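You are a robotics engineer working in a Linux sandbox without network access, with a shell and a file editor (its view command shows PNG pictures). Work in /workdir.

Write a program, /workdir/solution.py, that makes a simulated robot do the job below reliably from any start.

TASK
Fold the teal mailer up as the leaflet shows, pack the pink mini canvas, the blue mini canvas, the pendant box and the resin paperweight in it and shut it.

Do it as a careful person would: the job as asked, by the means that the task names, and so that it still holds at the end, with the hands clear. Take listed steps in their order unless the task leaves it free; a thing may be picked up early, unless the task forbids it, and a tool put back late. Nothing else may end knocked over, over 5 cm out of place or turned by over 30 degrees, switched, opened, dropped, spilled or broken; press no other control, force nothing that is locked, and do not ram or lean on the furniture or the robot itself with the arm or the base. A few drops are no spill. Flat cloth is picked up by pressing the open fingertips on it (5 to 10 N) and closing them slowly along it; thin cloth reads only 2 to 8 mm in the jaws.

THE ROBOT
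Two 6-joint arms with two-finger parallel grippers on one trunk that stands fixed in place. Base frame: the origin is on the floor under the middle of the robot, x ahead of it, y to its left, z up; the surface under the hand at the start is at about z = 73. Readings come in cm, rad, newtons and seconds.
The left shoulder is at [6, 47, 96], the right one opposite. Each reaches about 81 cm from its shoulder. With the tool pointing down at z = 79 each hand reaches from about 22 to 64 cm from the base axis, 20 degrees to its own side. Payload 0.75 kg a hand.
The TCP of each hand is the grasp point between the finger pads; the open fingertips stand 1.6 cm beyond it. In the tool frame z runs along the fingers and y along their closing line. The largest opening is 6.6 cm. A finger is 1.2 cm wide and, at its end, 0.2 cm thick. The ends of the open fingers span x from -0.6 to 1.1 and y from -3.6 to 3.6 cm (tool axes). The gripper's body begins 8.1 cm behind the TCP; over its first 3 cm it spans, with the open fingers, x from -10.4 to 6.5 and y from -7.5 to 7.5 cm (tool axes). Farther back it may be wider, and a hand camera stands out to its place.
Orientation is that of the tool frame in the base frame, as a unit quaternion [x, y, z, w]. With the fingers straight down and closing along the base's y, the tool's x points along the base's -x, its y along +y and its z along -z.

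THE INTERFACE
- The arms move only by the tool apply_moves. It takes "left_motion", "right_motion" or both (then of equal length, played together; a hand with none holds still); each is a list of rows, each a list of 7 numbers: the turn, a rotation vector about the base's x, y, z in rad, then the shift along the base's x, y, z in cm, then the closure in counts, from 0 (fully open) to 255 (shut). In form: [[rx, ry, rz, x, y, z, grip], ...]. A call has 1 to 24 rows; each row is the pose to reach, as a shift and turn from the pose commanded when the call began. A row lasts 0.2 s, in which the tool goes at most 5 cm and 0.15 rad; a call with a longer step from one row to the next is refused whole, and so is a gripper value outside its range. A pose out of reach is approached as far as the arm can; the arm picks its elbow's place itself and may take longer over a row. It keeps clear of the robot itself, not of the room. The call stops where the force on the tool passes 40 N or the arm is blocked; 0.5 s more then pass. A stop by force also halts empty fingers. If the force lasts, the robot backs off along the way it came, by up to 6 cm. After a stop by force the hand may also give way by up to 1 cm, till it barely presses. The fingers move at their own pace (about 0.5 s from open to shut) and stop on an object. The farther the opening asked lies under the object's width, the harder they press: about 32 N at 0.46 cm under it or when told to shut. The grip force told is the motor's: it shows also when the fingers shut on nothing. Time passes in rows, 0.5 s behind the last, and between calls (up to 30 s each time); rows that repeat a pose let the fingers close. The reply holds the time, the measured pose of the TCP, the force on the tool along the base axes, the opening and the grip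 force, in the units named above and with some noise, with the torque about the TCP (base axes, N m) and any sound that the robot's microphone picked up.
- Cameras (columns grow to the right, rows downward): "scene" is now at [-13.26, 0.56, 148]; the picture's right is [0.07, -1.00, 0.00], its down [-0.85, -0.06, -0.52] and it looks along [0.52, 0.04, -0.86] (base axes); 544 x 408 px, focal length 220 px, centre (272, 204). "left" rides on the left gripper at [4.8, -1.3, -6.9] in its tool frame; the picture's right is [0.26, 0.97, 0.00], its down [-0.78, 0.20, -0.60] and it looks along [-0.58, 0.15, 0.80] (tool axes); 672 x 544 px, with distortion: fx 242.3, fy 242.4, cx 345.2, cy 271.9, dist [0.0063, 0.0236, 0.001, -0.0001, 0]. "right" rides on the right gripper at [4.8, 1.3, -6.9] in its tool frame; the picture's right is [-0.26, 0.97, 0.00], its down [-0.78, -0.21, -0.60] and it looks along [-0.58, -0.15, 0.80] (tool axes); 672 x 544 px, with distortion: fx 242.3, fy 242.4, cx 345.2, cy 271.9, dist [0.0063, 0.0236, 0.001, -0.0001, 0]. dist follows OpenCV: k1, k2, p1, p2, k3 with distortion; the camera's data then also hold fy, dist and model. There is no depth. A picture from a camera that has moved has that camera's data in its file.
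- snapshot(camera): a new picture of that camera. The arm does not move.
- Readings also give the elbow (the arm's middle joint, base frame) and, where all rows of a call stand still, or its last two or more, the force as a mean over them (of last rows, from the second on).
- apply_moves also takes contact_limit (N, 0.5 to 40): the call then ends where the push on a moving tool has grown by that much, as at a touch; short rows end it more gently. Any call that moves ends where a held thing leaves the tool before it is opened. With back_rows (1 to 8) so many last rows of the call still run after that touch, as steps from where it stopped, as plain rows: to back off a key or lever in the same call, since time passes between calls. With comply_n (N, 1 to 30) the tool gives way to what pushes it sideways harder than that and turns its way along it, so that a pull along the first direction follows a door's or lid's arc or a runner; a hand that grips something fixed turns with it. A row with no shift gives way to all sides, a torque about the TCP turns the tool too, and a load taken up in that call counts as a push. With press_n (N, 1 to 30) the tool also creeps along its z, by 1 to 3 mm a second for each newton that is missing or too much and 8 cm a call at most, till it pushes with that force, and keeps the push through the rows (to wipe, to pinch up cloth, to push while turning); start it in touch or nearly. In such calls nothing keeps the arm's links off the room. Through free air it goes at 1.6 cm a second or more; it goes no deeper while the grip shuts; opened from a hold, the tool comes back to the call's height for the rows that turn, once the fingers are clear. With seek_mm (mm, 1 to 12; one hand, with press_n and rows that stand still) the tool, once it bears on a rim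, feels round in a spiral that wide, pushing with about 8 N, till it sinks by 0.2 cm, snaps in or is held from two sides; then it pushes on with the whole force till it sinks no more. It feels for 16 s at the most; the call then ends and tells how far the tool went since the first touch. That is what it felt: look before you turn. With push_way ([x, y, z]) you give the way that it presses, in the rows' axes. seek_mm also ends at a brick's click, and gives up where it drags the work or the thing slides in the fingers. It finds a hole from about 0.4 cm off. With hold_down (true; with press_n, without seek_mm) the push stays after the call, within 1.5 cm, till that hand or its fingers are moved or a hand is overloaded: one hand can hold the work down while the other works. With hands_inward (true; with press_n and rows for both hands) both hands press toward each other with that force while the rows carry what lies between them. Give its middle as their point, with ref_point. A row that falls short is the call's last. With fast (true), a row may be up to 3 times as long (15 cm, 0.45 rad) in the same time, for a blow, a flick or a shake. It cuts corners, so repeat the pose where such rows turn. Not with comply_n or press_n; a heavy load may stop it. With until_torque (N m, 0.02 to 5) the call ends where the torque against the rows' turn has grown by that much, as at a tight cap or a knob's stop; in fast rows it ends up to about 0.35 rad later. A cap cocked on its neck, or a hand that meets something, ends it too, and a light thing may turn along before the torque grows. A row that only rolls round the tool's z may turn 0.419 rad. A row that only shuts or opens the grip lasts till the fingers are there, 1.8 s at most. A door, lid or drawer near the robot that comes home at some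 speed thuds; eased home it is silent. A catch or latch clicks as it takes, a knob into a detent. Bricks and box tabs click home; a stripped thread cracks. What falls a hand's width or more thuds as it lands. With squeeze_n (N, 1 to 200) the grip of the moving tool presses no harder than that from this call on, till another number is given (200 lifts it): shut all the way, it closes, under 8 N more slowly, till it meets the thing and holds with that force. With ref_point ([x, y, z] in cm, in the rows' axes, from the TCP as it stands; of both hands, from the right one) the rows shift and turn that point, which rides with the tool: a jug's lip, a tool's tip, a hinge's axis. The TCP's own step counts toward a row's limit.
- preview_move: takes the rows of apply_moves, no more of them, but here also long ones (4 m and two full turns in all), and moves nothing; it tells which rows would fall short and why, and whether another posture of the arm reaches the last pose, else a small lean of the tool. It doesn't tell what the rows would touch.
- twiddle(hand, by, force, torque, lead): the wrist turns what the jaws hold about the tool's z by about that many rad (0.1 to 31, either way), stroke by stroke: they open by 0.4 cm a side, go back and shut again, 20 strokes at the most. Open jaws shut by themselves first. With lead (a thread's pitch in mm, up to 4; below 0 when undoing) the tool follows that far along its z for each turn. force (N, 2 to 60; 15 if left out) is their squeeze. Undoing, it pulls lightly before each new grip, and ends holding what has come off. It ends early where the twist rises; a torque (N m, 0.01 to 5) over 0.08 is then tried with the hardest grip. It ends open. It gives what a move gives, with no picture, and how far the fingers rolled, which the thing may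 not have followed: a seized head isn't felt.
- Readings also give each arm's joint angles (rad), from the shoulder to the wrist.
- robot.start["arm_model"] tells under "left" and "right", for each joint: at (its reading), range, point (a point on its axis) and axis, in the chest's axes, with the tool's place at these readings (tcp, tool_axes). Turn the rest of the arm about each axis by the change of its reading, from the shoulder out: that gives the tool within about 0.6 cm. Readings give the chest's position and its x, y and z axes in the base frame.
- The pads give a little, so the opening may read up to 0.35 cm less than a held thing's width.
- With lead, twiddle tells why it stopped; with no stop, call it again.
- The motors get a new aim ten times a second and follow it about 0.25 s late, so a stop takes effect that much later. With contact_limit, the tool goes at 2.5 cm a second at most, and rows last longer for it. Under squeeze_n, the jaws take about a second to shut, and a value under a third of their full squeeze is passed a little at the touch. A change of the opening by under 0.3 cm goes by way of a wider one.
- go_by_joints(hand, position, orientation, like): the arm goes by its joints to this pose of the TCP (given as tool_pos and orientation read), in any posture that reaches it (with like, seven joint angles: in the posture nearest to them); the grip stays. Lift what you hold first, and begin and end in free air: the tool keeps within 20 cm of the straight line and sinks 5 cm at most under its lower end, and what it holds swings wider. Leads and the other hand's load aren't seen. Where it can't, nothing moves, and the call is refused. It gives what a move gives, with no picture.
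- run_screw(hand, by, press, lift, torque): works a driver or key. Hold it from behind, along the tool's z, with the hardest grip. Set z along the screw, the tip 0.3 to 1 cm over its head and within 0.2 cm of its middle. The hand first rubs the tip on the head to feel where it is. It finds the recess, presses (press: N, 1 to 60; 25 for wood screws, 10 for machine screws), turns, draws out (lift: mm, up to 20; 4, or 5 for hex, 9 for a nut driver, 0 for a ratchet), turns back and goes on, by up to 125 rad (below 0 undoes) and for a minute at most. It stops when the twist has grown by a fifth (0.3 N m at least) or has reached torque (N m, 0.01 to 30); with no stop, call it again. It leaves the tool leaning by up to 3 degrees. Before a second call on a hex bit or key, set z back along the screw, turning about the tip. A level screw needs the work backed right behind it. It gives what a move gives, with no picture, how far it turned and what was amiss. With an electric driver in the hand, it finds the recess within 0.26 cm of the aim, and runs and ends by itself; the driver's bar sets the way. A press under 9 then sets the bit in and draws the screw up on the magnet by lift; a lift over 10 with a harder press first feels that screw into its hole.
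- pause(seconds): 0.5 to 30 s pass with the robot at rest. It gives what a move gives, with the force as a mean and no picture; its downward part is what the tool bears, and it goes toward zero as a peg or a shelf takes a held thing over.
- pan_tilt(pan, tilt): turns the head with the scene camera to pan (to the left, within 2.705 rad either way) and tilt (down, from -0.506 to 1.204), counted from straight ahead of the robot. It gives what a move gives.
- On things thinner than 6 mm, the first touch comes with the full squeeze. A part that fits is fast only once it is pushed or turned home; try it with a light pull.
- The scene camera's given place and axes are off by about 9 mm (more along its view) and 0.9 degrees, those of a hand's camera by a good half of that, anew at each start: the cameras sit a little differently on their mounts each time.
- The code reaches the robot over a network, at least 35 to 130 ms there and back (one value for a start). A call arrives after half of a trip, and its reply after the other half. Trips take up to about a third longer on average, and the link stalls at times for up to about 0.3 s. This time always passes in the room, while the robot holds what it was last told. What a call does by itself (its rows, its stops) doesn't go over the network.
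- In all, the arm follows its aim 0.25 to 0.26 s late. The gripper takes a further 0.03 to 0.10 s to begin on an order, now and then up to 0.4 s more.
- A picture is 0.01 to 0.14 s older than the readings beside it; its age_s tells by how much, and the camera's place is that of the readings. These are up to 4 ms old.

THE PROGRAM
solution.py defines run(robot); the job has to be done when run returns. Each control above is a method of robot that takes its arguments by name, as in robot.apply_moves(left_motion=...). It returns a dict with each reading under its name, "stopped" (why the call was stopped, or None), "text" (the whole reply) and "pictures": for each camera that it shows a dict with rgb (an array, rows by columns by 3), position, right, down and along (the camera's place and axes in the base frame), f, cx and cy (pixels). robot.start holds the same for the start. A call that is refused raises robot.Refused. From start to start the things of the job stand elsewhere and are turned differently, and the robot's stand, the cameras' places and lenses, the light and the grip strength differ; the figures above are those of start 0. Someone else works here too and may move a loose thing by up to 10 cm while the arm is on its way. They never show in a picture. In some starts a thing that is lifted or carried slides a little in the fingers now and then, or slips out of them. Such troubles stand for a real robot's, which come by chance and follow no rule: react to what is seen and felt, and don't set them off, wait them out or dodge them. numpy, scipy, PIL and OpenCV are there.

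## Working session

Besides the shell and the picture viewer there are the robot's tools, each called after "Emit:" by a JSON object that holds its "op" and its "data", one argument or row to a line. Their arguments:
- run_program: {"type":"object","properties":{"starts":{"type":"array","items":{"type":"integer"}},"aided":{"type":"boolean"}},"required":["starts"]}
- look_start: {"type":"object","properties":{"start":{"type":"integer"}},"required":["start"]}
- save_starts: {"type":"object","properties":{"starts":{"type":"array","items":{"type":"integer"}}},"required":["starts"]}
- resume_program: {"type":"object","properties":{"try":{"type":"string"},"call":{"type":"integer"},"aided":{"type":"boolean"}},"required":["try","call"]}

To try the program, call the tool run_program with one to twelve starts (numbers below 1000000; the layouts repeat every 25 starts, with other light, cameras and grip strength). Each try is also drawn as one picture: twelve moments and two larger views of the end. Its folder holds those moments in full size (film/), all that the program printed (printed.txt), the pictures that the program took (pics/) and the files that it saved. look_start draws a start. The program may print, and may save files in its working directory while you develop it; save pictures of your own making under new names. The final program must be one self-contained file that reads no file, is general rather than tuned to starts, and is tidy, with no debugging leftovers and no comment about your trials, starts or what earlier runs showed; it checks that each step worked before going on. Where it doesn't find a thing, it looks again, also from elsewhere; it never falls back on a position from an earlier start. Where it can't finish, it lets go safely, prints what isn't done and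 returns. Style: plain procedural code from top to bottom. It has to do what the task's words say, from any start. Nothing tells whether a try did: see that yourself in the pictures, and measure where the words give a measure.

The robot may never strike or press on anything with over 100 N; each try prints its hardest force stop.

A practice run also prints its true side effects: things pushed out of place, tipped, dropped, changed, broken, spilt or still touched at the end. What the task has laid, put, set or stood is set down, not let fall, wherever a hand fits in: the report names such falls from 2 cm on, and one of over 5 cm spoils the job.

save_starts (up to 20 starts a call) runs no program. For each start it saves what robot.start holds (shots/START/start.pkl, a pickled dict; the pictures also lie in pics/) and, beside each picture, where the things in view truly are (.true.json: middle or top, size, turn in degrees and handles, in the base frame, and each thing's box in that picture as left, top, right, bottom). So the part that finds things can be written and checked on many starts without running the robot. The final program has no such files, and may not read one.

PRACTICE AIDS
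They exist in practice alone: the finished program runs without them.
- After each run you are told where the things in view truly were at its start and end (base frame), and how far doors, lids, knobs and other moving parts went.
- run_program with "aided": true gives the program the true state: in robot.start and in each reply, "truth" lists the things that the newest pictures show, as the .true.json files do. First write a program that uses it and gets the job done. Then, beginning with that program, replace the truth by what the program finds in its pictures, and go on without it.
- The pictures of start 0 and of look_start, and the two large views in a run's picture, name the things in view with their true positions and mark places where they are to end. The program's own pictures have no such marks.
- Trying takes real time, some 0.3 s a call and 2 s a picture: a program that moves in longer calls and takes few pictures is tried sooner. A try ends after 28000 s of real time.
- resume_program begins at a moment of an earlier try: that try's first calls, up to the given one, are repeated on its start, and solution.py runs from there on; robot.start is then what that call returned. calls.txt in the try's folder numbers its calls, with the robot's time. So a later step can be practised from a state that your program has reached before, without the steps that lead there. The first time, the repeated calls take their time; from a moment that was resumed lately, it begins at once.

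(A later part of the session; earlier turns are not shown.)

```bash
cd /workdir/dev; cat p_head.py p_model.py p_arm.py p_move.py
```

```text
import cv2
import numpy as np
from scipy.spatial.transform import Rotation as Rot

HANDS = ('left', 'right')
UP = np.array([0.0, 0.0, 1.0])
S = {}


def unit(v):
    return np.array(v, float) / np.linalg.norm(v)


def turn_about(axis, degrees):
    return cv2.Rodrigues(unit(axis) * np.radians(degrees))[0]


def frame(along, closing):
    """A tool orientation with the fingers along one direction, closing as nearly as can be along another."""
    z = unit(along)
    y = unit(closing - z * (np.array(closing) @ z))
    return np.c_[np.cross(y, z), y, z]


def flat_pose(x, y, yaw):
    return pose(turn_about(UP, yaw), [x, y, TABLE])


def yaw_of(T):
    return np.degrees(np.arctan2(T[1, 0], T[0, 0]))


# ---------------------------------------------------------------- the mailer's shape
# Mailer frame: origin under the middle of the floor panel, x along the long side, y toward the lid.
CARD = 0.28
TABLE = 73.0


def mirrored(half):
    return half + [(-x, y) for x, y in reversed(half)]


def make_panels():
    """name -> (parent, point on the crease, axis of the fold, outline in the flat blank)"""
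    panels = {
        'floor': (None, None, None, mirrored([(9.82, -5.9), (9.82, 5.9)])),
        'front': ('floor', (0, -5.9), (-1, 0), mirrored([(0.4, -10.62), (0.9, -11.05), (1.08, -11.62), (9.5, -11.62), (9.5, -5.9)])),
        'back': ('floor', (0, 5.9), (1, 0), mirrored([(9.5, 5.9), (9.5, 11.7)])),
        'lid': ('back', (0, 11.7), (1, 0), mirrored([(8.67, 11.7), (8.67, 23.15)])),
        'tuck': ('lid', (0, 23.15), (1, 0), mirrored([(8.2, 23.15), (8.2, 26.1), (7.95, 27.05), (7.25, 27.85), (6.1, 28.25)])),
    }
    ear = [(9.5, 6.15), (14.5, 6.15), (14.88, 6.53), (14.88, 9.8), (12.45, 11.18), (9.5, 11.4)]
    for s, side in ((-1, 'L'), (1, 'R')):
        for name, parent, x0, outline in (
                ('fear', 'front', 9.5, [(x, -y) for x, y in ear]),
                ('bear', 'back', 9.5, ear),
                ('outer', 'floor', 9.82, [(9.82, -5.9), (15.64, -5.9), (15.64, 5.9), (9.82, 5.9)]),
                ('top', 'outer' + side, 15.64, [(15.64, -5.58), (16.32, -5.58), (16.32, 5.58), (15.64, 5.58)]),
                ('inner', 'top' + side, 16.32, [(16.32, -5.55), (21.75, -5.35), (21.75, 5.35), (16.32, 5.55)]),
                ('wing', 'lid', 8.67, [(8.67, 11.85), (9.8, 12.12), (11.0, 12.9), (12.2, 14.35), (13.55, 16.8), (13.55, 20.7), (8.67, 22.42)])):
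            panels[name + side] = (parent, (s * x0, 0), (0, -s), [(s * x, y) for x, y in outline])
    return panels


PANELS = make_panels()
NAMES = list(PANELS)
SLOTS = [[(sx * x, sy * y) for x, y in ((8.89, 1.86), (9.35, 1.86), (9.35, 4.29), (8.89, 4.29))] for sx in (-1, 1) for sy in (-1, 1)]


def make_chart():
    """A raster of the flat blank (20 cells a cm) that holds each panel's number, and points along all panel edges."""
    chart = np.full((900, 960), -1, np.int8)
    rim = []
    for k, name in enumerate(NAMES):
        for hole, outline in enumerate([PANELS[name][3]] + (SLOTS if name == 'floor' else [])):
            poly = np.array(outline, float)
            cv2.fillPoly(chart, [np.round((poly + (24, 14)) * 320).astype(np.int32)], -1 if hole else k, shift=4)
            ahead = np.roll(poly, -1, 0)
            turn = np.sign(np.sum(poly[:, 0] * ahead[:, 1] - poly[:, 1] * ahead[:, 0])) * (-1 if hole else 1)
            for a, b in zip(poly, ahead):
                length = np.linalg.norm(b - a)
                along = (b - a) / length
                count = int(length / 0.4)
                rim += [(k, *(a + (b - a) * (i + 0.5) / count), *along, turn) for i in range(count)]
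    return chart, np.array(rim)


CHART, RIM = make_chart()


def fold(angles):
    """Each panel's turn and shift in the mailer frame, for crease angles in degrees."""
    turns, shifts = {'floor': np.eye(3)}, {'floor': np.array([0, 0, CARD / 2])}
    for name in NAMES[1:]:
        parent, point, axis, _ = PANELS[name]
        turn = cv2.Rodrigues(np.array([*axis, 0.0]) * np.radians(angles.get(name, 0.0)))[0]
        point = np.array([*point, 0.0])
        turns[name] = turns[parent] @ turn
        shifts[name] = shifts[parent] + turns[parent] @ (point - turn @ point)
    return np.array([turns[n] for n in NAMES]), np.array([shifts[n] for n in NAMES])


def on_panel(angles, name, x, y, up=0.0):
    """Where the blank's point (x, y) lies in the mailer frame."""
    turns, shifts = fold(angles)
    k = NAMES.index(name)
    return turns[k] @ [x, y, up] + shifts[k]


def cast(shape, eye, rays):
    """The panel that each ray meets first (-1 for none)."""
    first, nearest = np.full(len(rays), -1), np.full(len(rays), np.inf)
    for k, (turn, shift) in enumerate(zip(*shape)):
        o, d = (eye - shift) @ turn, rays @ turn
        t = (np.sign(o[2]) * CARD / 2 - o[2]) / np.where(np.abs(d[:, 2]) < 1e-9, 1e-9, d[:, 2])
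        col = np.clip((o[0] + t * d[:, 0] + 24) * 20 + 0.5, 0, 959).astype(int)
        row = np.clip((o[1] + t * d[:, 1] + 14) * 20 + 0.5, 0, 899).astype(int)
        hit = (CHART[row, col] == k) & (t > 0) & (t < nearest)
        first[hit], nearest[hit] = k, t[hit]
    return first


# ---------------------------------------------------------------- cameras
# A pose is a 4 x 4 matrix; a camera's columns are the picture's right, its down, its view and its place.
def pose(turn, place):
    T = np.eye(4)
    T[:3, :3], T[:3, 3] = turn, place
    return T


def nudge(v):
    return pose(cv2.Rodrigues(np.array(v[:3], float))[0], v[3:6])


def camera_of(pic):
    u, _, vt = np.linalg.svd(np.array([pic['right'], pic['down'], pic['along']], float).T)
    return pose(u @ vt, pic['position'])


def distort(pic, x, y):
    k1, k2, p1, p2, k3 = pic.get('dist', (0, 0, 0, 0, 0))
    r = np.minimum(x * x + y * y, 6.0)
    g = 1 + r * (k1 + r * (k2 + r * k3))
    return x * g + 2 * p1 * x * y + p2 * (r + 2 * x * x), y * g + p1 * (r + 2 * y * y) + 2 * p2 * x * y


def project(pic, cam, points):
    c = (np.asarray(points, float) - cam[:3, 3]) @ cam[:3, :3]
    z = np.maximum(c[..., 2], 1e-2)
    x, y = distort(pic, c[..., 0] / z, c[..., 1] / z)
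    return np.stack([pic['f'] * x + pic['cx'], pic.get('fy', pic['f']) * y + pic['cy']], -1)


def rays_of(pic, cam, pixels):
    x0, y0 = (pixels[:, 0] - pic['cx']) / pic['f'], (pixels[:, 1] - pic['cy']) / pic.get('fy', pic['f'])
    x0, y0 = np.clip(x0, -2.2, 2.2), np.clip(y0, -2.2, 2.2)
    x, y = x0, y0
    for _ in range(12):
        xd, yd = distort(pic, x, y)
        x, y = x + 0.55 * (x0 - xd), y + 0.55 * (y0 - yd)
    return np.c_[x, y, np.ones_like(x)] @ cam[:3, :3].T


def sample(image, pixels):
    pixels = np.clip(pixels, -1e4, 1e4).astype(np.float32)
    return cv2.remap(image, pixels[..., 0], pixels[..., 1], cv2.INTER_LINEAR, borderMode=cv2.BORDER_REPLICATE)


def in_picture(pic, pixels, margin):
    h, w = pic['rgb'].shape[:2]
    return (pixels[..., 0] > margin) & (pixels[..., 0] < w - 1 - margin) & (pixels[..., 1] > margin) & (pixels[..., 1] < h - 1 - margin)


def channels(pic):
    """Adds to a picture how teal and how bright each pixel is, with the table's colour taken as white."""
    if 'teal' not in pic:
        rgb = cv2.GaussianBlur(pic['rgb'].astype(np.float32), (0, 0), 0.7)
        flat = rgb[::4, ::4].reshape(-1, 3)
        pale = flat[flat.min(1) > 0.6 * flat.max(1)]
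        pale = pale[pale.sum(1) >= np.percentile(pale.sum(1), 75)] if len(pale) > 50 else flat
        pic['white'] = rgb / np.maximum(np.median(pale, 0), 60).astype(np.float32)
        pic['teal'] = (pic['white'][..., 1] + pic['white'][..., 2]) / 2 - pic['white'][..., 0]
        pic['light'] = pic['white'].mean(2)
        pic['is_teal'] = (pic['teal'] > 0.05) & (pic['teal'] > 0.35 * pic['light'])
    return pic


# ---------------------------------------------------------------- fitting the mailer to a picture
def rim_points(shape, eye, rim):
    """Points on the panels' edges, on the face that the eye sees, and the edges' directions."""
    k = rim[:, 0].astype(int)
    turns, shifts = shape[0][k], shape[1][k]
    face = np.sign(np.einsum('ij,ij->i', eye - shifts, turns[:, :, 2]))
    points = np.einsum('ijk,ik->ij', turns, np.c_[rim[:, 1:3], face * CARD / 2]) + shifts
    return points, np.einsum('ijk,ik->ij', turns[:, :, :2], rim[:, 3:5]), face


def outline_in(pic, cam, angles):
    """The edge points that lie on the mailer's outline in this picture, with their pixels and outward normals."""
    shape = fold(angles)
    points, along, face = rim_points(shape, cam[:3, 3], RIM)
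    uv = project(pic, cam, points)
    step = project(pic, cam, points + 0.05 * along) - uv
    scale = np.linalg.norm(step, axis=1) + 1e-9
    normal = np.c_[-step[:, 1], step[:, 0]] / scale[:, None] * (face * RIM[:, 5])[:, None]
    keep = in_picture(pic, uv, 6) & ((points - cam[:3, 3]) @ cam[:3, 2] > 1) & (scale > 0.03)
    for off, want in ((-1.5, RIM[:, 0]), (2.0, -1), (4.0, -1)):
        keep &= cast(shape, cam[:3, 3], rays_of(pic, cam, uv + off * normal)) == want
    return RIM[keep], uv[keep], normal[keep]


def find_edges(pic, uv, normal, reach):
    """Along each normal, the nearest step from teal to something pale. Gives its offset and whether there is one."""
    offs = np.arange(-reach - 7, reach + 8.0)
    line = uv[:, None] + offs[None, :, None] * normal[:, None]
    teal, light = sample(pic['teal'], line), sample(pic['light'], line)
    inside = sample(pic['is_teal'].astype(np.float32), line) > 0.5
    drop = np.zeros_like(teal)
    drop[:, 1:-1] = teal[:, :-2] - teal[:, 2:]
    mid = np.arange(7, len(offs) - 7)
    pale = np.max([light[:, mid + i] - np.maximum(teal[:, mid + i], 0) for i in (2, 4, 7)], 0)
    good = ((drop[:, mid] >= drop[:, mid - 1]) & (drop[:, mid] > drop[:, mid + 1]) & (drop[:, mid] > 0.2 * teal[:, mid - 3])
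            & inside[:, mid - 3] & (teal[:, mid + 3] < 0.45 * teal[:, mid - 3]) & (pale > 0.33) & in_picture(pic, line[:, mid], 3))
    best = mid[np.argmin(np.where(good, np.abs(offs[mid]), 1e3), 1)]
    rows = np.arange(len(uv))
    a, b, c = (drop[rows, best + i] for i in (-1, 0, 1))
    return offs[best] + np.clip(0.5 * (a - c) / np.minimum(a - 2 * b + c, -1e-6), -0.5, 0.5), good.any(1)


def fit_view(pic, cam, angles, loose, slack, reaches=(24, 14, 8, 5, 3, 3)):
    """Moves the camera (given in the mailer frame) and the loose creases till the outline matches the picture.
    loose: crease -> doubt in degrees; slack: 6 doubts of the mailer's pose, in rad and cm.
    Gives the camera, the angles and how many outline points matched, of how many."""
    channels(pic)
    free = list(loose)
    doubt = np.r_[slack, [loose[n] for n in free]]

    def state(v):
        w = v * doubt
        return nudge(w) @ cam, {**angles, **{n: angles.get(n, 0.0) + d for n, d in zip(free, w[6:])}}

    v, matched, total = np.zeros(len(doubt)), 0, 0
    for reach in reaches:
        rim, uv, normal = outline_in(pic, *state(v))
        if len(rim) < 8:
            return cam, angles, 0, len(rim)
        off, found = find_edges(pic, uv, normal, reach)
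        total = len(rim)
        rim, goal, normal = rim[found], (uv + off[:, None] * normal)[found], normal[found]
        if len(rim) < 8:
            return cam, angles, 0, total

        def miss(u):
            c, a = state(u)
            return np.sum((project(pic, c, rim_points(fold(a), c[:3, 3], rim)[0]) - goal) * normal, 1)

        for _ in range(3):
            e = miss(v)
            J = np.array([(miss(v + 1e-3 * d) - e) / 1e-3 for d in np.eye(len(v))]).T
            width = max(0.7, reach / 4)
            w = 0.3 / width ** 2 / (1 + (e / width) ** 2)
            v = v - np.linalg.solve(J.T @ (J * w[:, None]) + np.eye(len(v)), J.T @ (w * e) + v)
        matched = int(np.sum(np.abs(miss(v)) < 1.3))
    return (*state(v), matched, total)
# ---------------------------------------------------------------- the arm's geometry
JOINTS = [0, 1, 3, 4, 5, 6]


def arm_chain(model, chest):
    """Joint readings, points, axes and limits, and the tool's pose at these readings, in the base frame."""
    u, _, vt = np.linalg.svd(np.array(model['tool_axes'], float).T)
    axes = np.array(model['axis'], float)[JOINTS]
    return {'at': np.array(model['at'])[JOINTS], 'points': np.array(model['point'])[JOINTS] + chest,
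            'axes': axes / np.linalg.norm(axes, axis=1)[:, None], 'range': np.array(model['range'])[JOINTS],
            'tool': pose(u @ vt, np.array(model['tcp']) + chest)}


def forward(chain, q):
    """The tool's pose at the joint angles q, and the joints' axes and points."""
    T, axes, points = np.eye(4), [], []
    for axis, point, angle in zip(chain['axes'], chain['points'], q - chain['at']):
        axes.append(T[:3, :3] @ axis)
        points.append(T[:3, :3] @ point + T[:3, 3])
        turn = cv2.Rodrigues(axis * angle)[0]
        T = T @ pose(turn, point - turn @ point)
    return T @ chain['tool'], np.array(axes), np.array(points)


def jacobian(T, axes, points):
    return np.r_[axes.T, np.cross(axes, T[:3, 3] - points).T]


def gap(goal, T):
    """The turn and the shift that take T to the goal."""
    return np.r_[Rot.from_matrix(goal[:3, :3] @ T[:3, :3].T).as_rotvec(), goal[:3, 3] - T[:3, 3]]


def inverse(chain, goal, q):
    """Joint angles near q for a pose, and by how many cm they miss it."""
    weight = np.array([20, 20, 20, 1, 1, 1.0])
    for _ in range(40):
        T, axes, points = forward(chain, q)
        e, J = gap(goal, T) * weight, jacobian(T, axes, points) * weight[:, None]
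        if np.linalg.norm(e) < 2e-3:
            break
        dq = np.linalg.solve(J.T @ J + 0.3 * np.eye(6), J.T @ e)
        q = np.clip(q + dq / max(1, np.abs(dq).max() / 0.3), chain['range'][:, 0], chain['range'][:, 1])
    return q, np.linalg.norm(e)
# ---------------------------------------------------------------- moving the hands
def counts(opening):
    return int(np.clip(round(255 * (1 - opening / 6.6)), 0, 255))


def note(reply):
    if 'left_tool_pos' in reply:
        S['now'] = reply
    return reply


def read_pose(hand):
    return pose(Rot.from_quat(S['now'][hand + '_orientation']).as_matrix(), S['now'][hand + '_tool_pos'])


def true_pose(hand):
    """The reading, corrected by what the hand's camera has shown."""
    T = read_pose(hand)
    return pose(T[:3, :3] @ S['twist'][hand], T[:3, 3] + S['shift'][hand])


def joints(hand):
    return np.array(S['now'][hand + '_joint angles'])[JOINTS]


def as_read(hand, T):
    """What the readings say when the tool truly is at T."""
    return pose(T[:3, :3] @ S['twist'][hand].T, T[:3, 3] - S['shift'][hand])


def between(T, goal, step, turn):
    g = gap(goal, T)
    n = int(max(np.linalg.norm(g[3:]) / step, np.linalg.norm(g[:3]) / turn)) + 1
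    return [pose(cv2.Rodrigues(g[:3] * i / n)[0] @ T[:3, :3], T[:3, 3] + g[3:] * i / n) for i in range(1, n + 1)]


def rebase(hand):
    """Takes the hand's present miss as an error to be made up, not as a load."""
    S['aim'][hand] = inverse(S['chain'][hand], read_pose(hand), joints(hand))[0]


def commands_through(hand, way, step, turn, led):
    """The poses to command, a row apart, for a way of (pose, grip) points. Each joint may be led by its dead band."""
    chain, q, lead, band = S['chain'][hand], S['aim'][hand], S['lead'][hand], S['band'][hand]
    T = forward(chain, q)[0]
    last = forward(chain, q + lead)[0]
    out = [(last, S['grip'][hand])]
    for goal, grip in way:
        S['grip'][hand] = S['grip'][hand] if grip is None else grip
        for T in between(T, as_read(hand, goal), step, turn):
            ahead = inverse(chain, T, q)[0]
            q, lead = ahead, np.clip(lead + 12 * led * (ahead - q), -band, band)
            out += [(C, S['grip'][hand]) for C in between(out[-1][0], forward(chain, q + lead)[0], 4.8, 0.145)]
    S['aim'][hand], S['lead'][hand] = q, lead
    return out


def play(ways, step=3.5, turn=0.125, touching=False, led=True, **options):
    """Takes one or both hands through their ways. A hand that is touching keeps its aim, so it presses but does not wind up."""
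    plans = {hand: commands_through(hand, way, step, turn, led) for hand, way in ways.items()}
    count = max(len(plan) for plan in plans.values())
    plans = {hand: plan + plan[-1:] * (count - len(plan)) for hand, plan in plans.items()}
    for i in range(0, count - 1, 24):
        motions = {hand + '_motion': [[*map(float, gap(C, plan[i][0])), grip] for C, grip in plan[i + 1:i + 25]] for hand, plan in plans.items()}
        reply = note(S['robot'].apply_moves(**motions, **options))
        if reply['stopped']:
            break
    for hand in HANDS:
        if reply['stopped']:
            S['lead'][hand] = np.zeros(6)
        if reply['stopped'] or (hand in plans and not touching):
            rebase(hand)
    return not reply['stopped']


def move(hand, *goals, grip=None, **options):
    return play({hand: [(goal, grip) for goal in goals]}, **options)


def aim_of(hand):
    T = forward(S['chain'][hand], S['aim'][hand])[0]
    return pose(T[:3, :3] @ S['twist'][hand], T[:3, 3] + S['shift'][hand])


def settle(hand, goal, near=0.2, tries=2):
    """Corrects the hand's pose in free air till it is near the goal."""
    for _ in range(tries):
        g = gap(goal, true_pose(hand))
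        if np.linalg.norm(g[3:]) < near and np.linalg.norm(g[:3]) < 0.12 * near:
            break
        move(hand, goal)
    return np.linalg.norm(gap(goal, true_pose(hand))[3:])


def shifted(T, by):
    return pose(T[:3, :3], T[:3, 3] + by)


def tip_of(finger=0, opening=6.6):
    """A fingertip in the tool frame: finger is -1 or 1 for one of them, 0 for the middle between them."""
    return np.array([0.36, finger * opening / 2, 1.64])


def at(point, turn, tip):
    """The tool's pose that puts the tip at a point, both point and turn being given in the mailer frame."""
    return S['mailer'] @ pose(turn, np.array(point, float) - turn @ tip)


def where(hand, tip):
    """The tip's place in the mailer frame."""
    return (np.linalg.inv(S['mailer']) @ true_pose(hand) @ [*tip, 1])[:3]


def wait(seconds):
    note(S['robot'].pause(seconds=seconds))


def snapshot(camera):
    return note(S['robot'].snapshot(camera=camera))['pictures'][camera]


def begin(robot):
    S.update(robot=robot, now=robot.start, grip={h: 0 for h in HANDS}, twist={h: np.eye(3) for h in HANDS},
             shift={h: np.zeros(3) for h in HANDS}, angles={}, mount={}, usual={h: np.eye(3) for h in HANDS})
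    S['chain'] = {h: arm_chain(robot.start['arm_model'][h], np.array(robot.start['chest position'])) for h in HANDS}
    S.update(aim={}, lead={h: np.zeros(6) for h in HANDS}, band={h: np.radians([0.15, 1.15, 0.4, 0.2, 0.35, 0.15]) for h in HANDS})
    for hand in HANDS:
        rebase(hand)
        S['mount'][hand] = fit_mount(robot.start['pictures'][hand], nominal_mount(hand), robot.start[hand + '_grip_width'])[0]
```

```bash
cd /workdir/dev; cat p_look.py p_ops.py
```

```text
# ---------------------------------------------------------------- getting about
PARK = {'left': pose(frame(-UP, [0, 1, 0]), [31, 62, 104]), 'right': pose(frame(-UP, [0, 1, 0]), [30, -45, 103])}


def sine(degrees):
    return np.sin(np.radians(degrees))


def cosine(degrees):
    return np.cos(np.radians(degrees))


def wrap(degrees):
    return (degrees + 180) % 360 - 180


def posture(hand, T):
    """Joint angles for a pose, with the elbow up, and by how many cm they miss it."""
    chain, goal = S['chain'][hand], as_read(hand, T)
    wrist = goal[:3, 3] - 20 * goal[:3, 2] - chain['points'][0]
    seed = np.array([-np.arctan2(wrist[1], wrist[0]), 0.2, 1.5, 0, 1.4, 0])
    fits = [inverse(chain, goal, seed + [0, 0, 0, 0, 0, roll]) for roll in (0, -2, 2)]
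    return min(fits, key=lambda f: f[1] + 0.05 * abs(f[0][3]))


def strain(hand, poses):
    """How badly the arm would miss a way through these poses; the wrist's roll counts a little."""
    q, worst = posture(hand, poses[0])
    T = as_read(hand, poses[0])
    for goal in poses:
        for T in between(T, as_read(hand, goal), 8, 0.3):
            q, miss = inverse(S['chain'][hand], T, q)
            worst = max(worst, miss + 0.03 * abs(q[5]) + 0.3 * max(0, abs(q[5]) - 2.85))
    return worst


def raised(T, height):
    return shifted(T, UP * max(0, height - T[2, 3]))


def travel(hand, goal, height, grip=None):
    """Goes up to a height, across by the joints, and down to the goal."""
    up, over = raised(aim_of(hand), height), raised(goal, height)
    chain = S['chain'][hand]
    start, end = inverse(chain, as_read(hand, up), S['aim'][hand])[0], posture(hand, over)[0]
    count = int(np.abs(end - start).max() / 0.11) + 1
    way = [forward(chain, start + (end - start) * i / count)[0] for i in range(1, count + 1)]
    way = [raised(pose(T[:3, :3] @ S['twist'][hand], T[:3, 3] + S['shift'][hand]), height - 1) for T in way]
    return play({hand: [(up, None)] + [(T, grip) for T in way + [goal]]}, step=4.5, turn=0.14)


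def park(hand):
    if np.linalg.norm(true_pose(hand)[:3, 3] - PARK[hand][:3, 3]) > 4:
        travel(hand, PARK[hand], 102)


# ---------------------------------------------------------------- keeping track of the mailer
def look(hand, loose=None, wide=1, mailer_moves=True):
    """Takes a picture with a hand's camera and corrects the creases, the hand's lean and height, and the mailer's pose
    (or, if that is known, all of the hand's pose). Tells whether the mailer was recognised."""
    pic = snapshot(hand)
    guess = np.linalg.inv(S['mailer']) @ true_pose(hand) @ S['mount'][hand]
    cam, angles, matched, total = fit_hand_view(pic, guess, S['angles'], loose or {}, wide)
    S['fit'] = pic, cam, angles, matched, total
    if matched < max(25, 0.35 * total):
        return False
    S['angles'] = angles
    seen, read = cam @ np.linalg.inv(S['mount'][hand]), read_pose(hand)
    if mailer_moves:
        lean = np.cross(seen[2, :3], (read[:3, :3] @ S['usual'][hand])[2])
        S['twist'][hand] = S['usual'][hand] @ cv2.Rodrigues(lean)[0]
        S['shift'][hand] = UP * (TABLE + seen[2, 3] - read[2, 3])
        S['mailer'] = level(true_pose(hand) @ np.linalg.inv(seen))
    else:
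        T = S['mailer'] @ seen
        S['twist'][hand], S['shift'][hand] = read[:3, :3].T @ T[:3, :3], T[:3, 3] - read[:3, 3]
    return True


def overview(height=17):
    """A pose from which the left hand's camera sees the mailer."""
    x, y = S['mailer'][:2, 3]
    return pose(frame(-UP, [0, 1, 0]), [np.clip(x - 5, 30, 48), max(y, 5), TABLE + height])


def find_mailer(loose=None):
    """Finds the mailer afresh: roughly with the head's camera, then with the left hand's."""
    for pan, tilt in ((0.45, 0.95), (0.1, 1.0), (0.75, 0.9)):
        park('left')
        note(S['robot'].pan_tilt(pan=pan, tilt=tilt))
        T = mailer_in_scene(snapshot('scene'), S['angles'])
        if T is None:
            continue
        S['mailer'] = T
        travel('left', overview(27 if S['angles'].get('back', 0) > 20 else 17), 100, grip=0)
        if look('left', loose, 3):
            error = wrap(yaw_of(T) - yaw_of(S['mailer']))
            if abs(error) < 8:
                turn = true_pose('left')[:3, :3]
                S['twist']['left'] = S['usual']['left'] = S['twist']['left'] @ turn.T @ turn_about(UP, error) @ turn
                return look('left', loose)
    return False


# ---------------------------------------------------------------- sliding and holding the mailer
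HUB = (38.5, 39.0)


def pressing(force):
    return {'press_n': force, 'push_way': [0, 0, -1], 'touching': True}


def press_down(hand, T, force, **options):
    """Sets the fingertips down at a pose and presses."""
    move(hand, shifted(T, UP * 1.2))
    settle(hand, shifted(T, UP * 1.2), 0.15)
    move(hand, shifted(T, UP * 0.1), step=1)
    return move(hand, *[aim_of(hand)] * 5, **pressing(force), **options)


def lift_off(hand, by=5, grip=None, **options):
    move(hand, shifted(aim_of(hand), UP * 1.2), touching=True, grip=grip, **options)
    rebase(hand)
    move(hand, shifted(aim_of(hand), UP * by))


def clear_height():
    """How high the tool must be to pass over the mailer."""
    return TABLE + (28 if S['angles'].get('back', 0) > 15 else 11)


def middle_of(M):
    """The point about which the flat blank turns in the least room, and its yaw."""
    return np.array([*(M @ [0, 5, 0, 1])[:2], yaw_of(M)])


def ride(stops):
    """Mailer poses, a small step apart, through stops of its middle and yaw."""
    way = []
    for a, b in zip(stops, stops[1:]):
        a, b = np.array(a), np.array(b)
        count = int(max(np.linalg.norm(b[:2] - a[:2]) / 2.5, abs(b[2] - a[2]) / 6)) + 1
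        way += [flat_pose(*(a + (b - a) * i / count)) @ pose(np.eye(3), [0, -5, 0]) for i in range(1, count + 1)]
    return way


def see_mailer(loose=None, wide=1):
    return look('left', loose, wide) or look('left', loose, 3) or find_mailer(loose)


def drag(spots, shift, turn):
    """Presses the open fingertips on one of these spots of the flat blank and drags it. The fingers slip, so they go farther than it should."""
    def stroke(spot, s):
        start = middle_of(S['mailer'])
        way = [S['mailer']] + ride([start, start + [*(1.15 * shift), turn]])
        turns = [turn_about(UP, turn * f) @ frame(-UP, [0, s, 0]) for f in np.linspace(-0.3, 0.7, len(way))]
        return [M @ pose(R, [*spot, CARD] - R @ tip_of()) for M, R in zip(way, turns)]

    def cost(choice):
        way = stroke(*choice)
        return strain('left', way[::3] + way[-1:]) + max(0, 33 - min(T[0, 3] for T in way)) + 0.02 * np.linalg.norm(choice[0])

    choice = min([(spot, s) for spot in spots for s in (1, -1)], key=cost)
    before = S['mailer']
    travel('left', shifted(stroke(*choice)[0], UP * 7), TABLE + 9, grip=0)
    if not see_mailer(wide=2) or np.linalg.norm(gap(before, S['mailer']) * [20, 20, 20, 1, 1, 1]) > 3 or true_pose('left')[2, 3] > TABLE + 12:
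        return
    way = stroke(*choice)
    press_down('left', way[0], 7)
    sunk = aim_of('left')[2, 3] - way[0][2, 3]
    move('left', *[shifted(T, UP * sunk) for T in way[1:]], step=2.6, turn=0.14, led=False, **pressing(7))
    show('dragged')
    lift_off('left')
    find_mailer()


def bring_blank():
    """Drags the flat blank to where it can be turned, and turns it till its front wall points roughly along the arm."""
    for _ in range(9):
        x, y, yaw = middle_of(S['mailer'])
        shift = np.array(HUB) - (x, y)
        turn = min((wrap(goal - yaw) for goal in (-22, 183)), key=abs)
        if np.linalg.norm(shift) > (4 if abs(turn) > 22 else 6):
            drag([(0, 0), (0, 8), (0, 16), (7, 0), (-7, 0), (14, 0), (-14, 0), (0, -7)], shift, 0)
        elif abs(turn) > 22:
            drag([(12.2 * a, 5.9 * b) for a in (1, -1) for b in (1, -1)], shift, np.clip(turn, -60, 60))
        else:
            return True
    return False


# ---------------------------------------------------------------- bending flaps
# A hinge is a point on a crease and the way the flat flap points from it, in the mailer frame.
FRONT = (np.array([-2.4, -5.9, 0]), np.array([0, -1.0, 0]))
NOTCH = (np.array([0, -5.9, 0]), FRONT[1])


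def rolled(out, s, roll):
    """The tool's turn with the fingers across a crease, leaning inward by roll; the finger s is the outer one."""
    return frame(-UP * cosine(roll) + out * sine(roll), s * (out * cosine(roll) + UP * sine(roll)))


def arc(out, angle):
    return out * cosine(angle) + UP * sine(angle)


def on_flap(hinge, s, angle, radius=2.9):
    """The tool's pose with the fingers along a flap that stands at this angle, and their tips this far from the crease."""
    return at(hinge[0] + UP * CARD / 2 + radius * arc(hinge[1], angle), rolled(hinge[1], s, angle - 90), tip_of())


def better_way_round(way_of, hand='left'):
    """Which of the hand's two ways round suits a way; way_of gives the poses for each."""
    return min((1, -1), key=lambda s: strain(hand, way_of(s)))


def lift_edge(hinge, name, depth):
    """Raises a flat flap: one fingertip presses behind its crease, the other catches its edge, and the hand rolls over.
    Gives the roll up to which the edge was held."""
    crease, out = hinge
    spot = crease - out * min(6.35 - depth, 1.45)
    s = better_way_round(lambda s: [at(spot + UP * 4, rolled(out, s, r), tip_of(-s)) for r in (0, 42, -50)])
    if np.linalg.norm(where('left', tip_of(-s)) - spot) > 9:
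        travel('left', at(spot + UP * 6, rolled(out, s, -2.6), tip_of(-s)), clear_height(), grip=0)
    move('left', at(spot + UP * 4, rolled(out, s, -2.6), tip_of(-s)), grip=0)
    if not (look('left', {name: 8}, 2) or look('left', {name: 20}, 3)):
        find_mailer({name: 20})
        return 0
    move('left', at(spot + UP * 2, rolled(out, s, -2.6), tip_of(-s)))
    held = 0
    if press_down('left', at(spot + UP * 0.2, rolled(out, s, -2.6), tip_of(-s)), 13, led=False):
        move('left', aim_of('left'), aim_of('left'), grip=counts(depth - 0.7), squeeze_n=11, led=False, **pressing(13))
        tip = tip_of(-s, S['now']['left_grip_width'])
        pivot = (np.linalg.inv(S['mailer']) @ aim_of('left') @ [*tip, 1])[:3]
        for roll in (2, 4.5, 7, 10, 14, 19, 26, 34, 42):
            pivot[2] = (np.linalg.inv(S['mailer']) @ aim_of('left') @ [*tip, 1])[2]
            move('left', at(pivot - out * 0.06 * (roll + 2.6), rolled(out, s, roll), tip), turn=0.06, led=False, **pressing(13))
            if S['now']['left_grip_force'] < 3:
                break
            held = roll
    show('rolled %s' % held)
    S['angles'][name] = max(S['angles'].get(name, 0), 0.68 * held - 7)
    lift_off('left', 4, grip=0, squeeze_n=200)
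    move('left', at(spot + UP * 7, rolled(out, s, 0), tip_of(-s)))
    return held


def raise_flap(hinge, name, depth):
    """Lifts a flap's edge, a little more with each try, till a finger fits under it."""
    for _ in range(10):
        if lift_edge(hinge, name, depth) >= 26 and see_mailer({name: 14}, 3) and S['angles'][name] > 11:
            return True
    return False


def take_flap(hinge, name, s):
    """Pinches a raised flap, and gives the angle at which the hand then holds it (None if it does not)."""
    crease, out = hinge
    angle = S['angles'][name]
    if angle < 42:
        outer = tip_of(s)
        travel('left', at(crease + out * 8 + UP * 3, rolled(out, s, -58), outer), clear_height(), grip=0)
        if not look('left', {name: 8}, 2):
            return None
        move('left', at(crease + out * 6.5 + UP * 0.5, rolled(out, s, -58), outer))
        settle('left', at(crease + out * 6.5 + UP * 0.5, rolled(out, s, -58), outer))
        move('left', at(crease + out * 2.6 + UP * 0.5, rolled(out, s, -58), outer), step=1.5)
        play({'left': [(at(crease + out * (2.6 - 0.3 * f) + UP * (0.5 + 2 * f), rolled(out, s, -58 + 13 * f), tip_of(s, 6.6 * (1 - f))), int(255 * f))
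                       for f in np.linspace(0.1, 1, 8)]}, touching=True, squeeze_n=200)
        angle = 45
    else:
        angle = max(angle, 52)
        travel('left', on_flap(hinge, s, angle, 8.5), clear_height(), grip=counts(4.0))
        if not look('left', {name: 8}, 2):
            return None
        angle = max(S['angles'][name], 52)
        move('left', on_flap(hinge, s, angle, 7), on_flap(hinge, s, angle))
        settle('left', on_flap(hinge, s, angle))
    move('left', *[on_flap(hinge, s, angle)] * 3, grip=255, squeeze_n=200, touching=True)
    S['angles'][name] = angle
    show('taken')
    return angle


def bend(hinge, name, s, to):
    angle = S['angles'][name]
    S['angles'][name] = to
    return move('left', *[on_flap(hinge, s, a) for a in np.linspace(angle, to, int(abs(to - angle) / 8) + 2)[1:]], touching=True, turn=0.09)


def leave_flap(hinge, name, s, rest):
    """Eases the held flap back to where it will rest, and lets go."""
    bend(hinge, name, s, max(rest, 55))
    move('left', aim_of('left'), aim_of('left'), grip=counts(4.0), touching=True)
    rebase('left')
    move('left', on_flap(hinge, s, max(rest, 55), 9))
    S['angles'][name] = rest


def slide_way(start, goal, by):
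    """The mailer's poses on its way from one pose to another, turning by so many degrees."""
    a, b = middle_of(start), middle_of(goal)
    b[2] = a[2] + by
    return ride([a, *([(*HUB, a[2]), (*HUB, b[2])] if abs(by) > 40 and S['angles'].get('back', 0) < 40 else []), b])


def fold_front(goal):
    """Takes the raised front wall, bends it far over and slides the blank by it to the goal."""
    start = S['mailer']
    by = wrap(yaw_of(goal) - yaw_of(start))

    def carried(s):
        grasp = np.linalg.inv(S['mailer']) @ on_flap(FRONT, s, 84)
        return [M @ grasp for M in slide_way(S['mailer'], goal, by)]

    s = better_way_round(lambda s: [on_flap(FRONT, s, a) for a in (32, 90, 147, 84)] + carried(s)[::3] + carried(s)[-1:])
    if take_flap(FRONT, 'front', s) is None:
        return False
    bend(FRONT, 'front', s, 147)
    wait(24)
    show('front')
    bend(FRONT, 'front', s, 84)
    move('left', *carried(s), touching=True)
    S['mailer'] = goal
    show('carried')
    leave_flap(FRONT, 'front', s, 84)


# ---------------------------------------------------------------- the ears
def wall_of(ear):
    return 'front' if ear[0] == 'f' else 'back'


def on_ear(ear, s, slant, wall, angle, back=0.0):
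    """The tool's pose on an ear, for these angles of its wall and itself. The fingers come over its top edge, or slanted from its tip."""
    sx, sy = 1 if ear[-1] == 'R' else -1, 1 if ear[0] == 'b' else -1
    turns, shifts = fold({wall_of(ear): wall, ear: angle})
    k, out = NAMES.index(ear), np.array([sx * sine(slant), sy * cosine(slant), 0])
    return at(turns[k] @ (np.array([sx * 11.7, sy * 8.9, 0]) + back * out) + shifts[k], turns[k] @ frame(-out, s * UP), tip_of())


def stepwise(stops, size=8):
    """Points between the stops, a small step apart."""
    stops = np.array(stops, float)
    return [a + (b - a) * f for a, b in zip(stops, stops[1:]) for f in np.linspace(0, 1, int(np.abs(b - a).max() / size) + 2)[1:]]


def work_ear(ear, stops, slants):
    """Pinches an ear and takes it through these angles of its wall and itself."""
    wall = wall_of(ear)

    def now():
        return S['angles'].get(wall, 0), S['angles'].get(ear, 0)

    s, slant = min([(s, slant) for s in (1, -1) for slant in slants],
                   key=lambda c: strain('left', [on_ear(ear, *c, *now(), 7)] + [on_ear(ear, *c, *a) for a in [now()] + stops]))
    print(ear, s, slant)
    travel('left', on_ear(ear, s, slant, *now(), 7), clear_height(), grip=counts(4.0))
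    if not look('left', {ear: 8, wall: 8, 'lid': 4}, 2):
        return False
    move('left', on_ear(ear, s, slant, *now(), 4.5), on_ear(ear, s, slant, *now()))
    settle('left', on_ear(ear, s, slant, *now()))
    move('left', *[on_ear(ear, s, slant, *now())] * 3, grip=255, squeeze_n=200, touching=True)
    show('ear taken')
    for stop in stops:
        move('left', *[shifted(on_ear(ear, s, slant, *a), UP * 0.3) for a in stepwise([now(), stop])], touching=True, turn=0.09)
        S['angles'].update({wall: stop[0], ear: stop[1]})
        snapshot('scene'); show('ear at %s' % (stop,))
        if max(stop) > 120:
            wait(24 if stop[0] > 120 else 12)
    move('left', aim_of('left'), aim_of('left'), grip=counts(4.0), touching=True)
    rebase('left')
    move('left', on_ear(ear, s, slant, *now(), 7))
    snapshot('scene'); show('left it')
    return look('left', {ear: 14, wall: 14, 'lid': 4}, 2)


def fold_back():
    hinge = (np.array([9.5, 8.3, 0]), np.array([1.0, 0, 0]))
    if not raise_flap(hinge, 'bearR', 5.4):
        return False
    checkpoint('earlifted')
    s = better_way_round(lambda s: [on_flap(hinge, s, a) for a in (32, 90, 115)])
    if take_flap(hinge, 'bearR', s) is None:
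        return False
    bend(hinge, 'bearR', s, 110)
    leave_flap(hinge, 'bearR', s, 55)
    show('ear up')
    checkpoint('earup')
    return work_ear('bearR', [(45, 25), (90, 0), (143, -18), (62, 0), (62, 142), (84, 86)], [50])


def carry(goal, by=None):
    """Slides the mailer by its standing front wall."""
    by = wrap(yaw_of(goal) - yaw_of(S['mailer'])) if by is None else by
    rest = S['angles']['front']

    def carried(s):
        grasp = np.linalg.inv(S['mailer']) @ on_flap(FRONT, s, max(rest, 52))
        return [M @ grasp for M in slide_way(S['mailer'], goal, by)]

    s = better_way_round(lambda s: [on_flap(FRONT, s, rest, 8.5)] + carried(s)[::3] + carried(s)[-1:])
    if take_flap(FRONT, 'front', s) is None:
        return False
    move('left', *carried(s), touching=True)
    S['mailer'] = goal
    leave_flap(FRONT, 'front', s, rest)
    return see_mailer({'front': 8}, 2)


# ---------------------------------------------------------------- the side walls
def outward(side):
    return np.array([1.0 if side == 'R' else -1.0, 0, 0])


def side_angles(side, outer, roll):
    top = np.interp(roll, (0, 60, 150, 180), (0, 8, 12, 90))
    return {'outer' + side: outer, 'top' + side: top, 'inner' + side: roll - top}


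def side_point(side, outer, roll, x, up=0.0):
    """The point of a side's inner wall that lay at x in the flat blank."""
    return on_panel(side_angles(side, outer, roll), 'inner' + side, x * outward(side)[0], 0, up)


def on_side(side, s, outer, roll, x=18.9):
    return at(side_point(side, outer, roll, x), rolled(outward(side), s, outer + roll - 90), tip_of())


def roll_of(side):
    return S['angles'].get('top' + side, 0) + S['angles'].get('inner' + side, 0)


def side_doubts(side, doubt=8):
    return {'outer' + side: doubt, 'top' + side: 3, 'inner' + side: doubt}


def raise_side(side, foot):
    """Takes the inner wall, tips the mailer up on its other end and lets it buckle at the outer wall's crease."""
    out, name = outward(side), 'inner' + side
    hinge = (out * 16.2, out)

    def tipped(s, slope, outer, roll, shove):
        turn = turn_about(np.cross(out, UP), slope)
        tip = pose(turn, turn @ out * foot - out * (foot + shove))
        return S['mailer'] @ tip @ np.linalg.inv(S['mailer']) @ on_side(side, s, outer, roll)

    stops = [(0, 0, 45, 0), (20, 0, 22, 0), (63, 0, 22, 0), (63, 13, 62, 0.5), (40, 34, 62, 1.0), (15, 58, 62, 1.2), (0, 76, 62, 1.2), (0, 105, 65, 1.2), (0, 62, 45, 1.2)]
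    s = better_way_round(lambda s: [on_side(side, s, 0, 32)] + [tipped(s, *a) for a in stops])
    if take_flap(hinge, name, s) is None:
        return False
    for a, b in zip(stops, stops[1:]):
        move('left', *[tipped(s, *c) for c in stepwise([a, b])], touching=True, turn=0.09)
        snapshot('scene'); show('side at %s' % (b,))
        if b[1] > 100:
            wait(15)
    S['mailer'] = shifted(S['mailer'], S['mailer'][:3, :3] @ out * -1.2)
    move('left', aim_of('left'), aim_of('left'), grip=counts(4.0), touching=True)
    rebase('left')
    move('left', on_side(side, s, 62, 45, 25))
    S['angles'].update(side_angles(side, 62, 45))
    return look('left', side_doubts(side), 2)


def roll_side(side):
    """Pushes the inner wall over with the back of a finger, then squeezes the double wall."""
    out = outward(side)
    edge = side_point(side, S['angles']['outer' + side], roll_of(side), 21.9)

    def over(s, edge, gap=0.0):
        return at(edge + 2.1 * arc(out, -23) + arc(out, 67) * (0.2 + gap), rolled(out, s, 45), tip_of(-s))

    def pushing(s, lean):
        return at(side_point(side, 90, 85, 20.2, -0.6), rolled(out, s, lean), tip_of(-s))

    def astride(s, roll):
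        inner = side_point(side, 90, roll, 20.2, -0.2)
        outer = out * 10.15 + UP * min(inner[2], 4.0)
        lean = np.degrees(np.arctan2((outer - inner)[2], (outer - inner) @ out))
        return at((inner + outer) / 2, rolled(out, s, lean), tip_of()), counts(np.linalg.norm(outer - inner))

    s = better_way_round(lambda s: [over(s, edge, 2), pushing(s, 45), pushing(s, -20)])
    move('left', shifted(over(s, edge, 2), UP * 4 - out * 2), over(s, edge, 1.5), grip=0)
    settle('left', over(s, edge, 1.5))
    snapshot('left'); show('over')
    move('left', over(s, edge, -0.4), over(s, out * 7.5 + UP * min(edge[2] - 0.8, 9.7)), touching=True, step=1.5)
    snapshot('left'); snapshot('scene'); show('ceiling')
    move('left', over(s, out * 4.6 + UP * 8.3), pushing(s, 40), touching=True, step=1.5)
    snapshot('left'); snapshot('scene'); show('ceiling')
    move('left', *[pushing(s, a) for a in range(34, -21, -6)], touching=True)
    snapshot('left'); snapshot('scene'); show('rolled')
    checkpoint('straddle')
    for rolls in ((95, 100, 112), (122, 130), (138, 146, 154), (162, 170, 178)):
        ok = play({'left': [astride(s, a) for a in rolls]}, touching=True, squeeze_n=14, step=0.7, turn=0.06)
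        snapshot('left'); snapshot('scene'); show('%d' % rolls[-1])
        if not ok: return
    middle = astride(s, 180)[0]
    move('left', middle, middle, middle, grip=255, squeeze_n=20, touching=True)
    snapshot('left'); snapshot('scene'); show('squeezed')
    checkpoint('squeezed')
    move('left', shifted(middle, -UP), shifted(middle, -UP), touching=True, step=0.4)
    snapshot('scene'); show('pressed')
    move('left', middle, middle, grip=counts(4), squeeze_n=200, touching=True)
    rebase('left')
    move('left', shifted(middle, UP * 9))
    snapshot('left'); snapshot('scene'); show('off')
```

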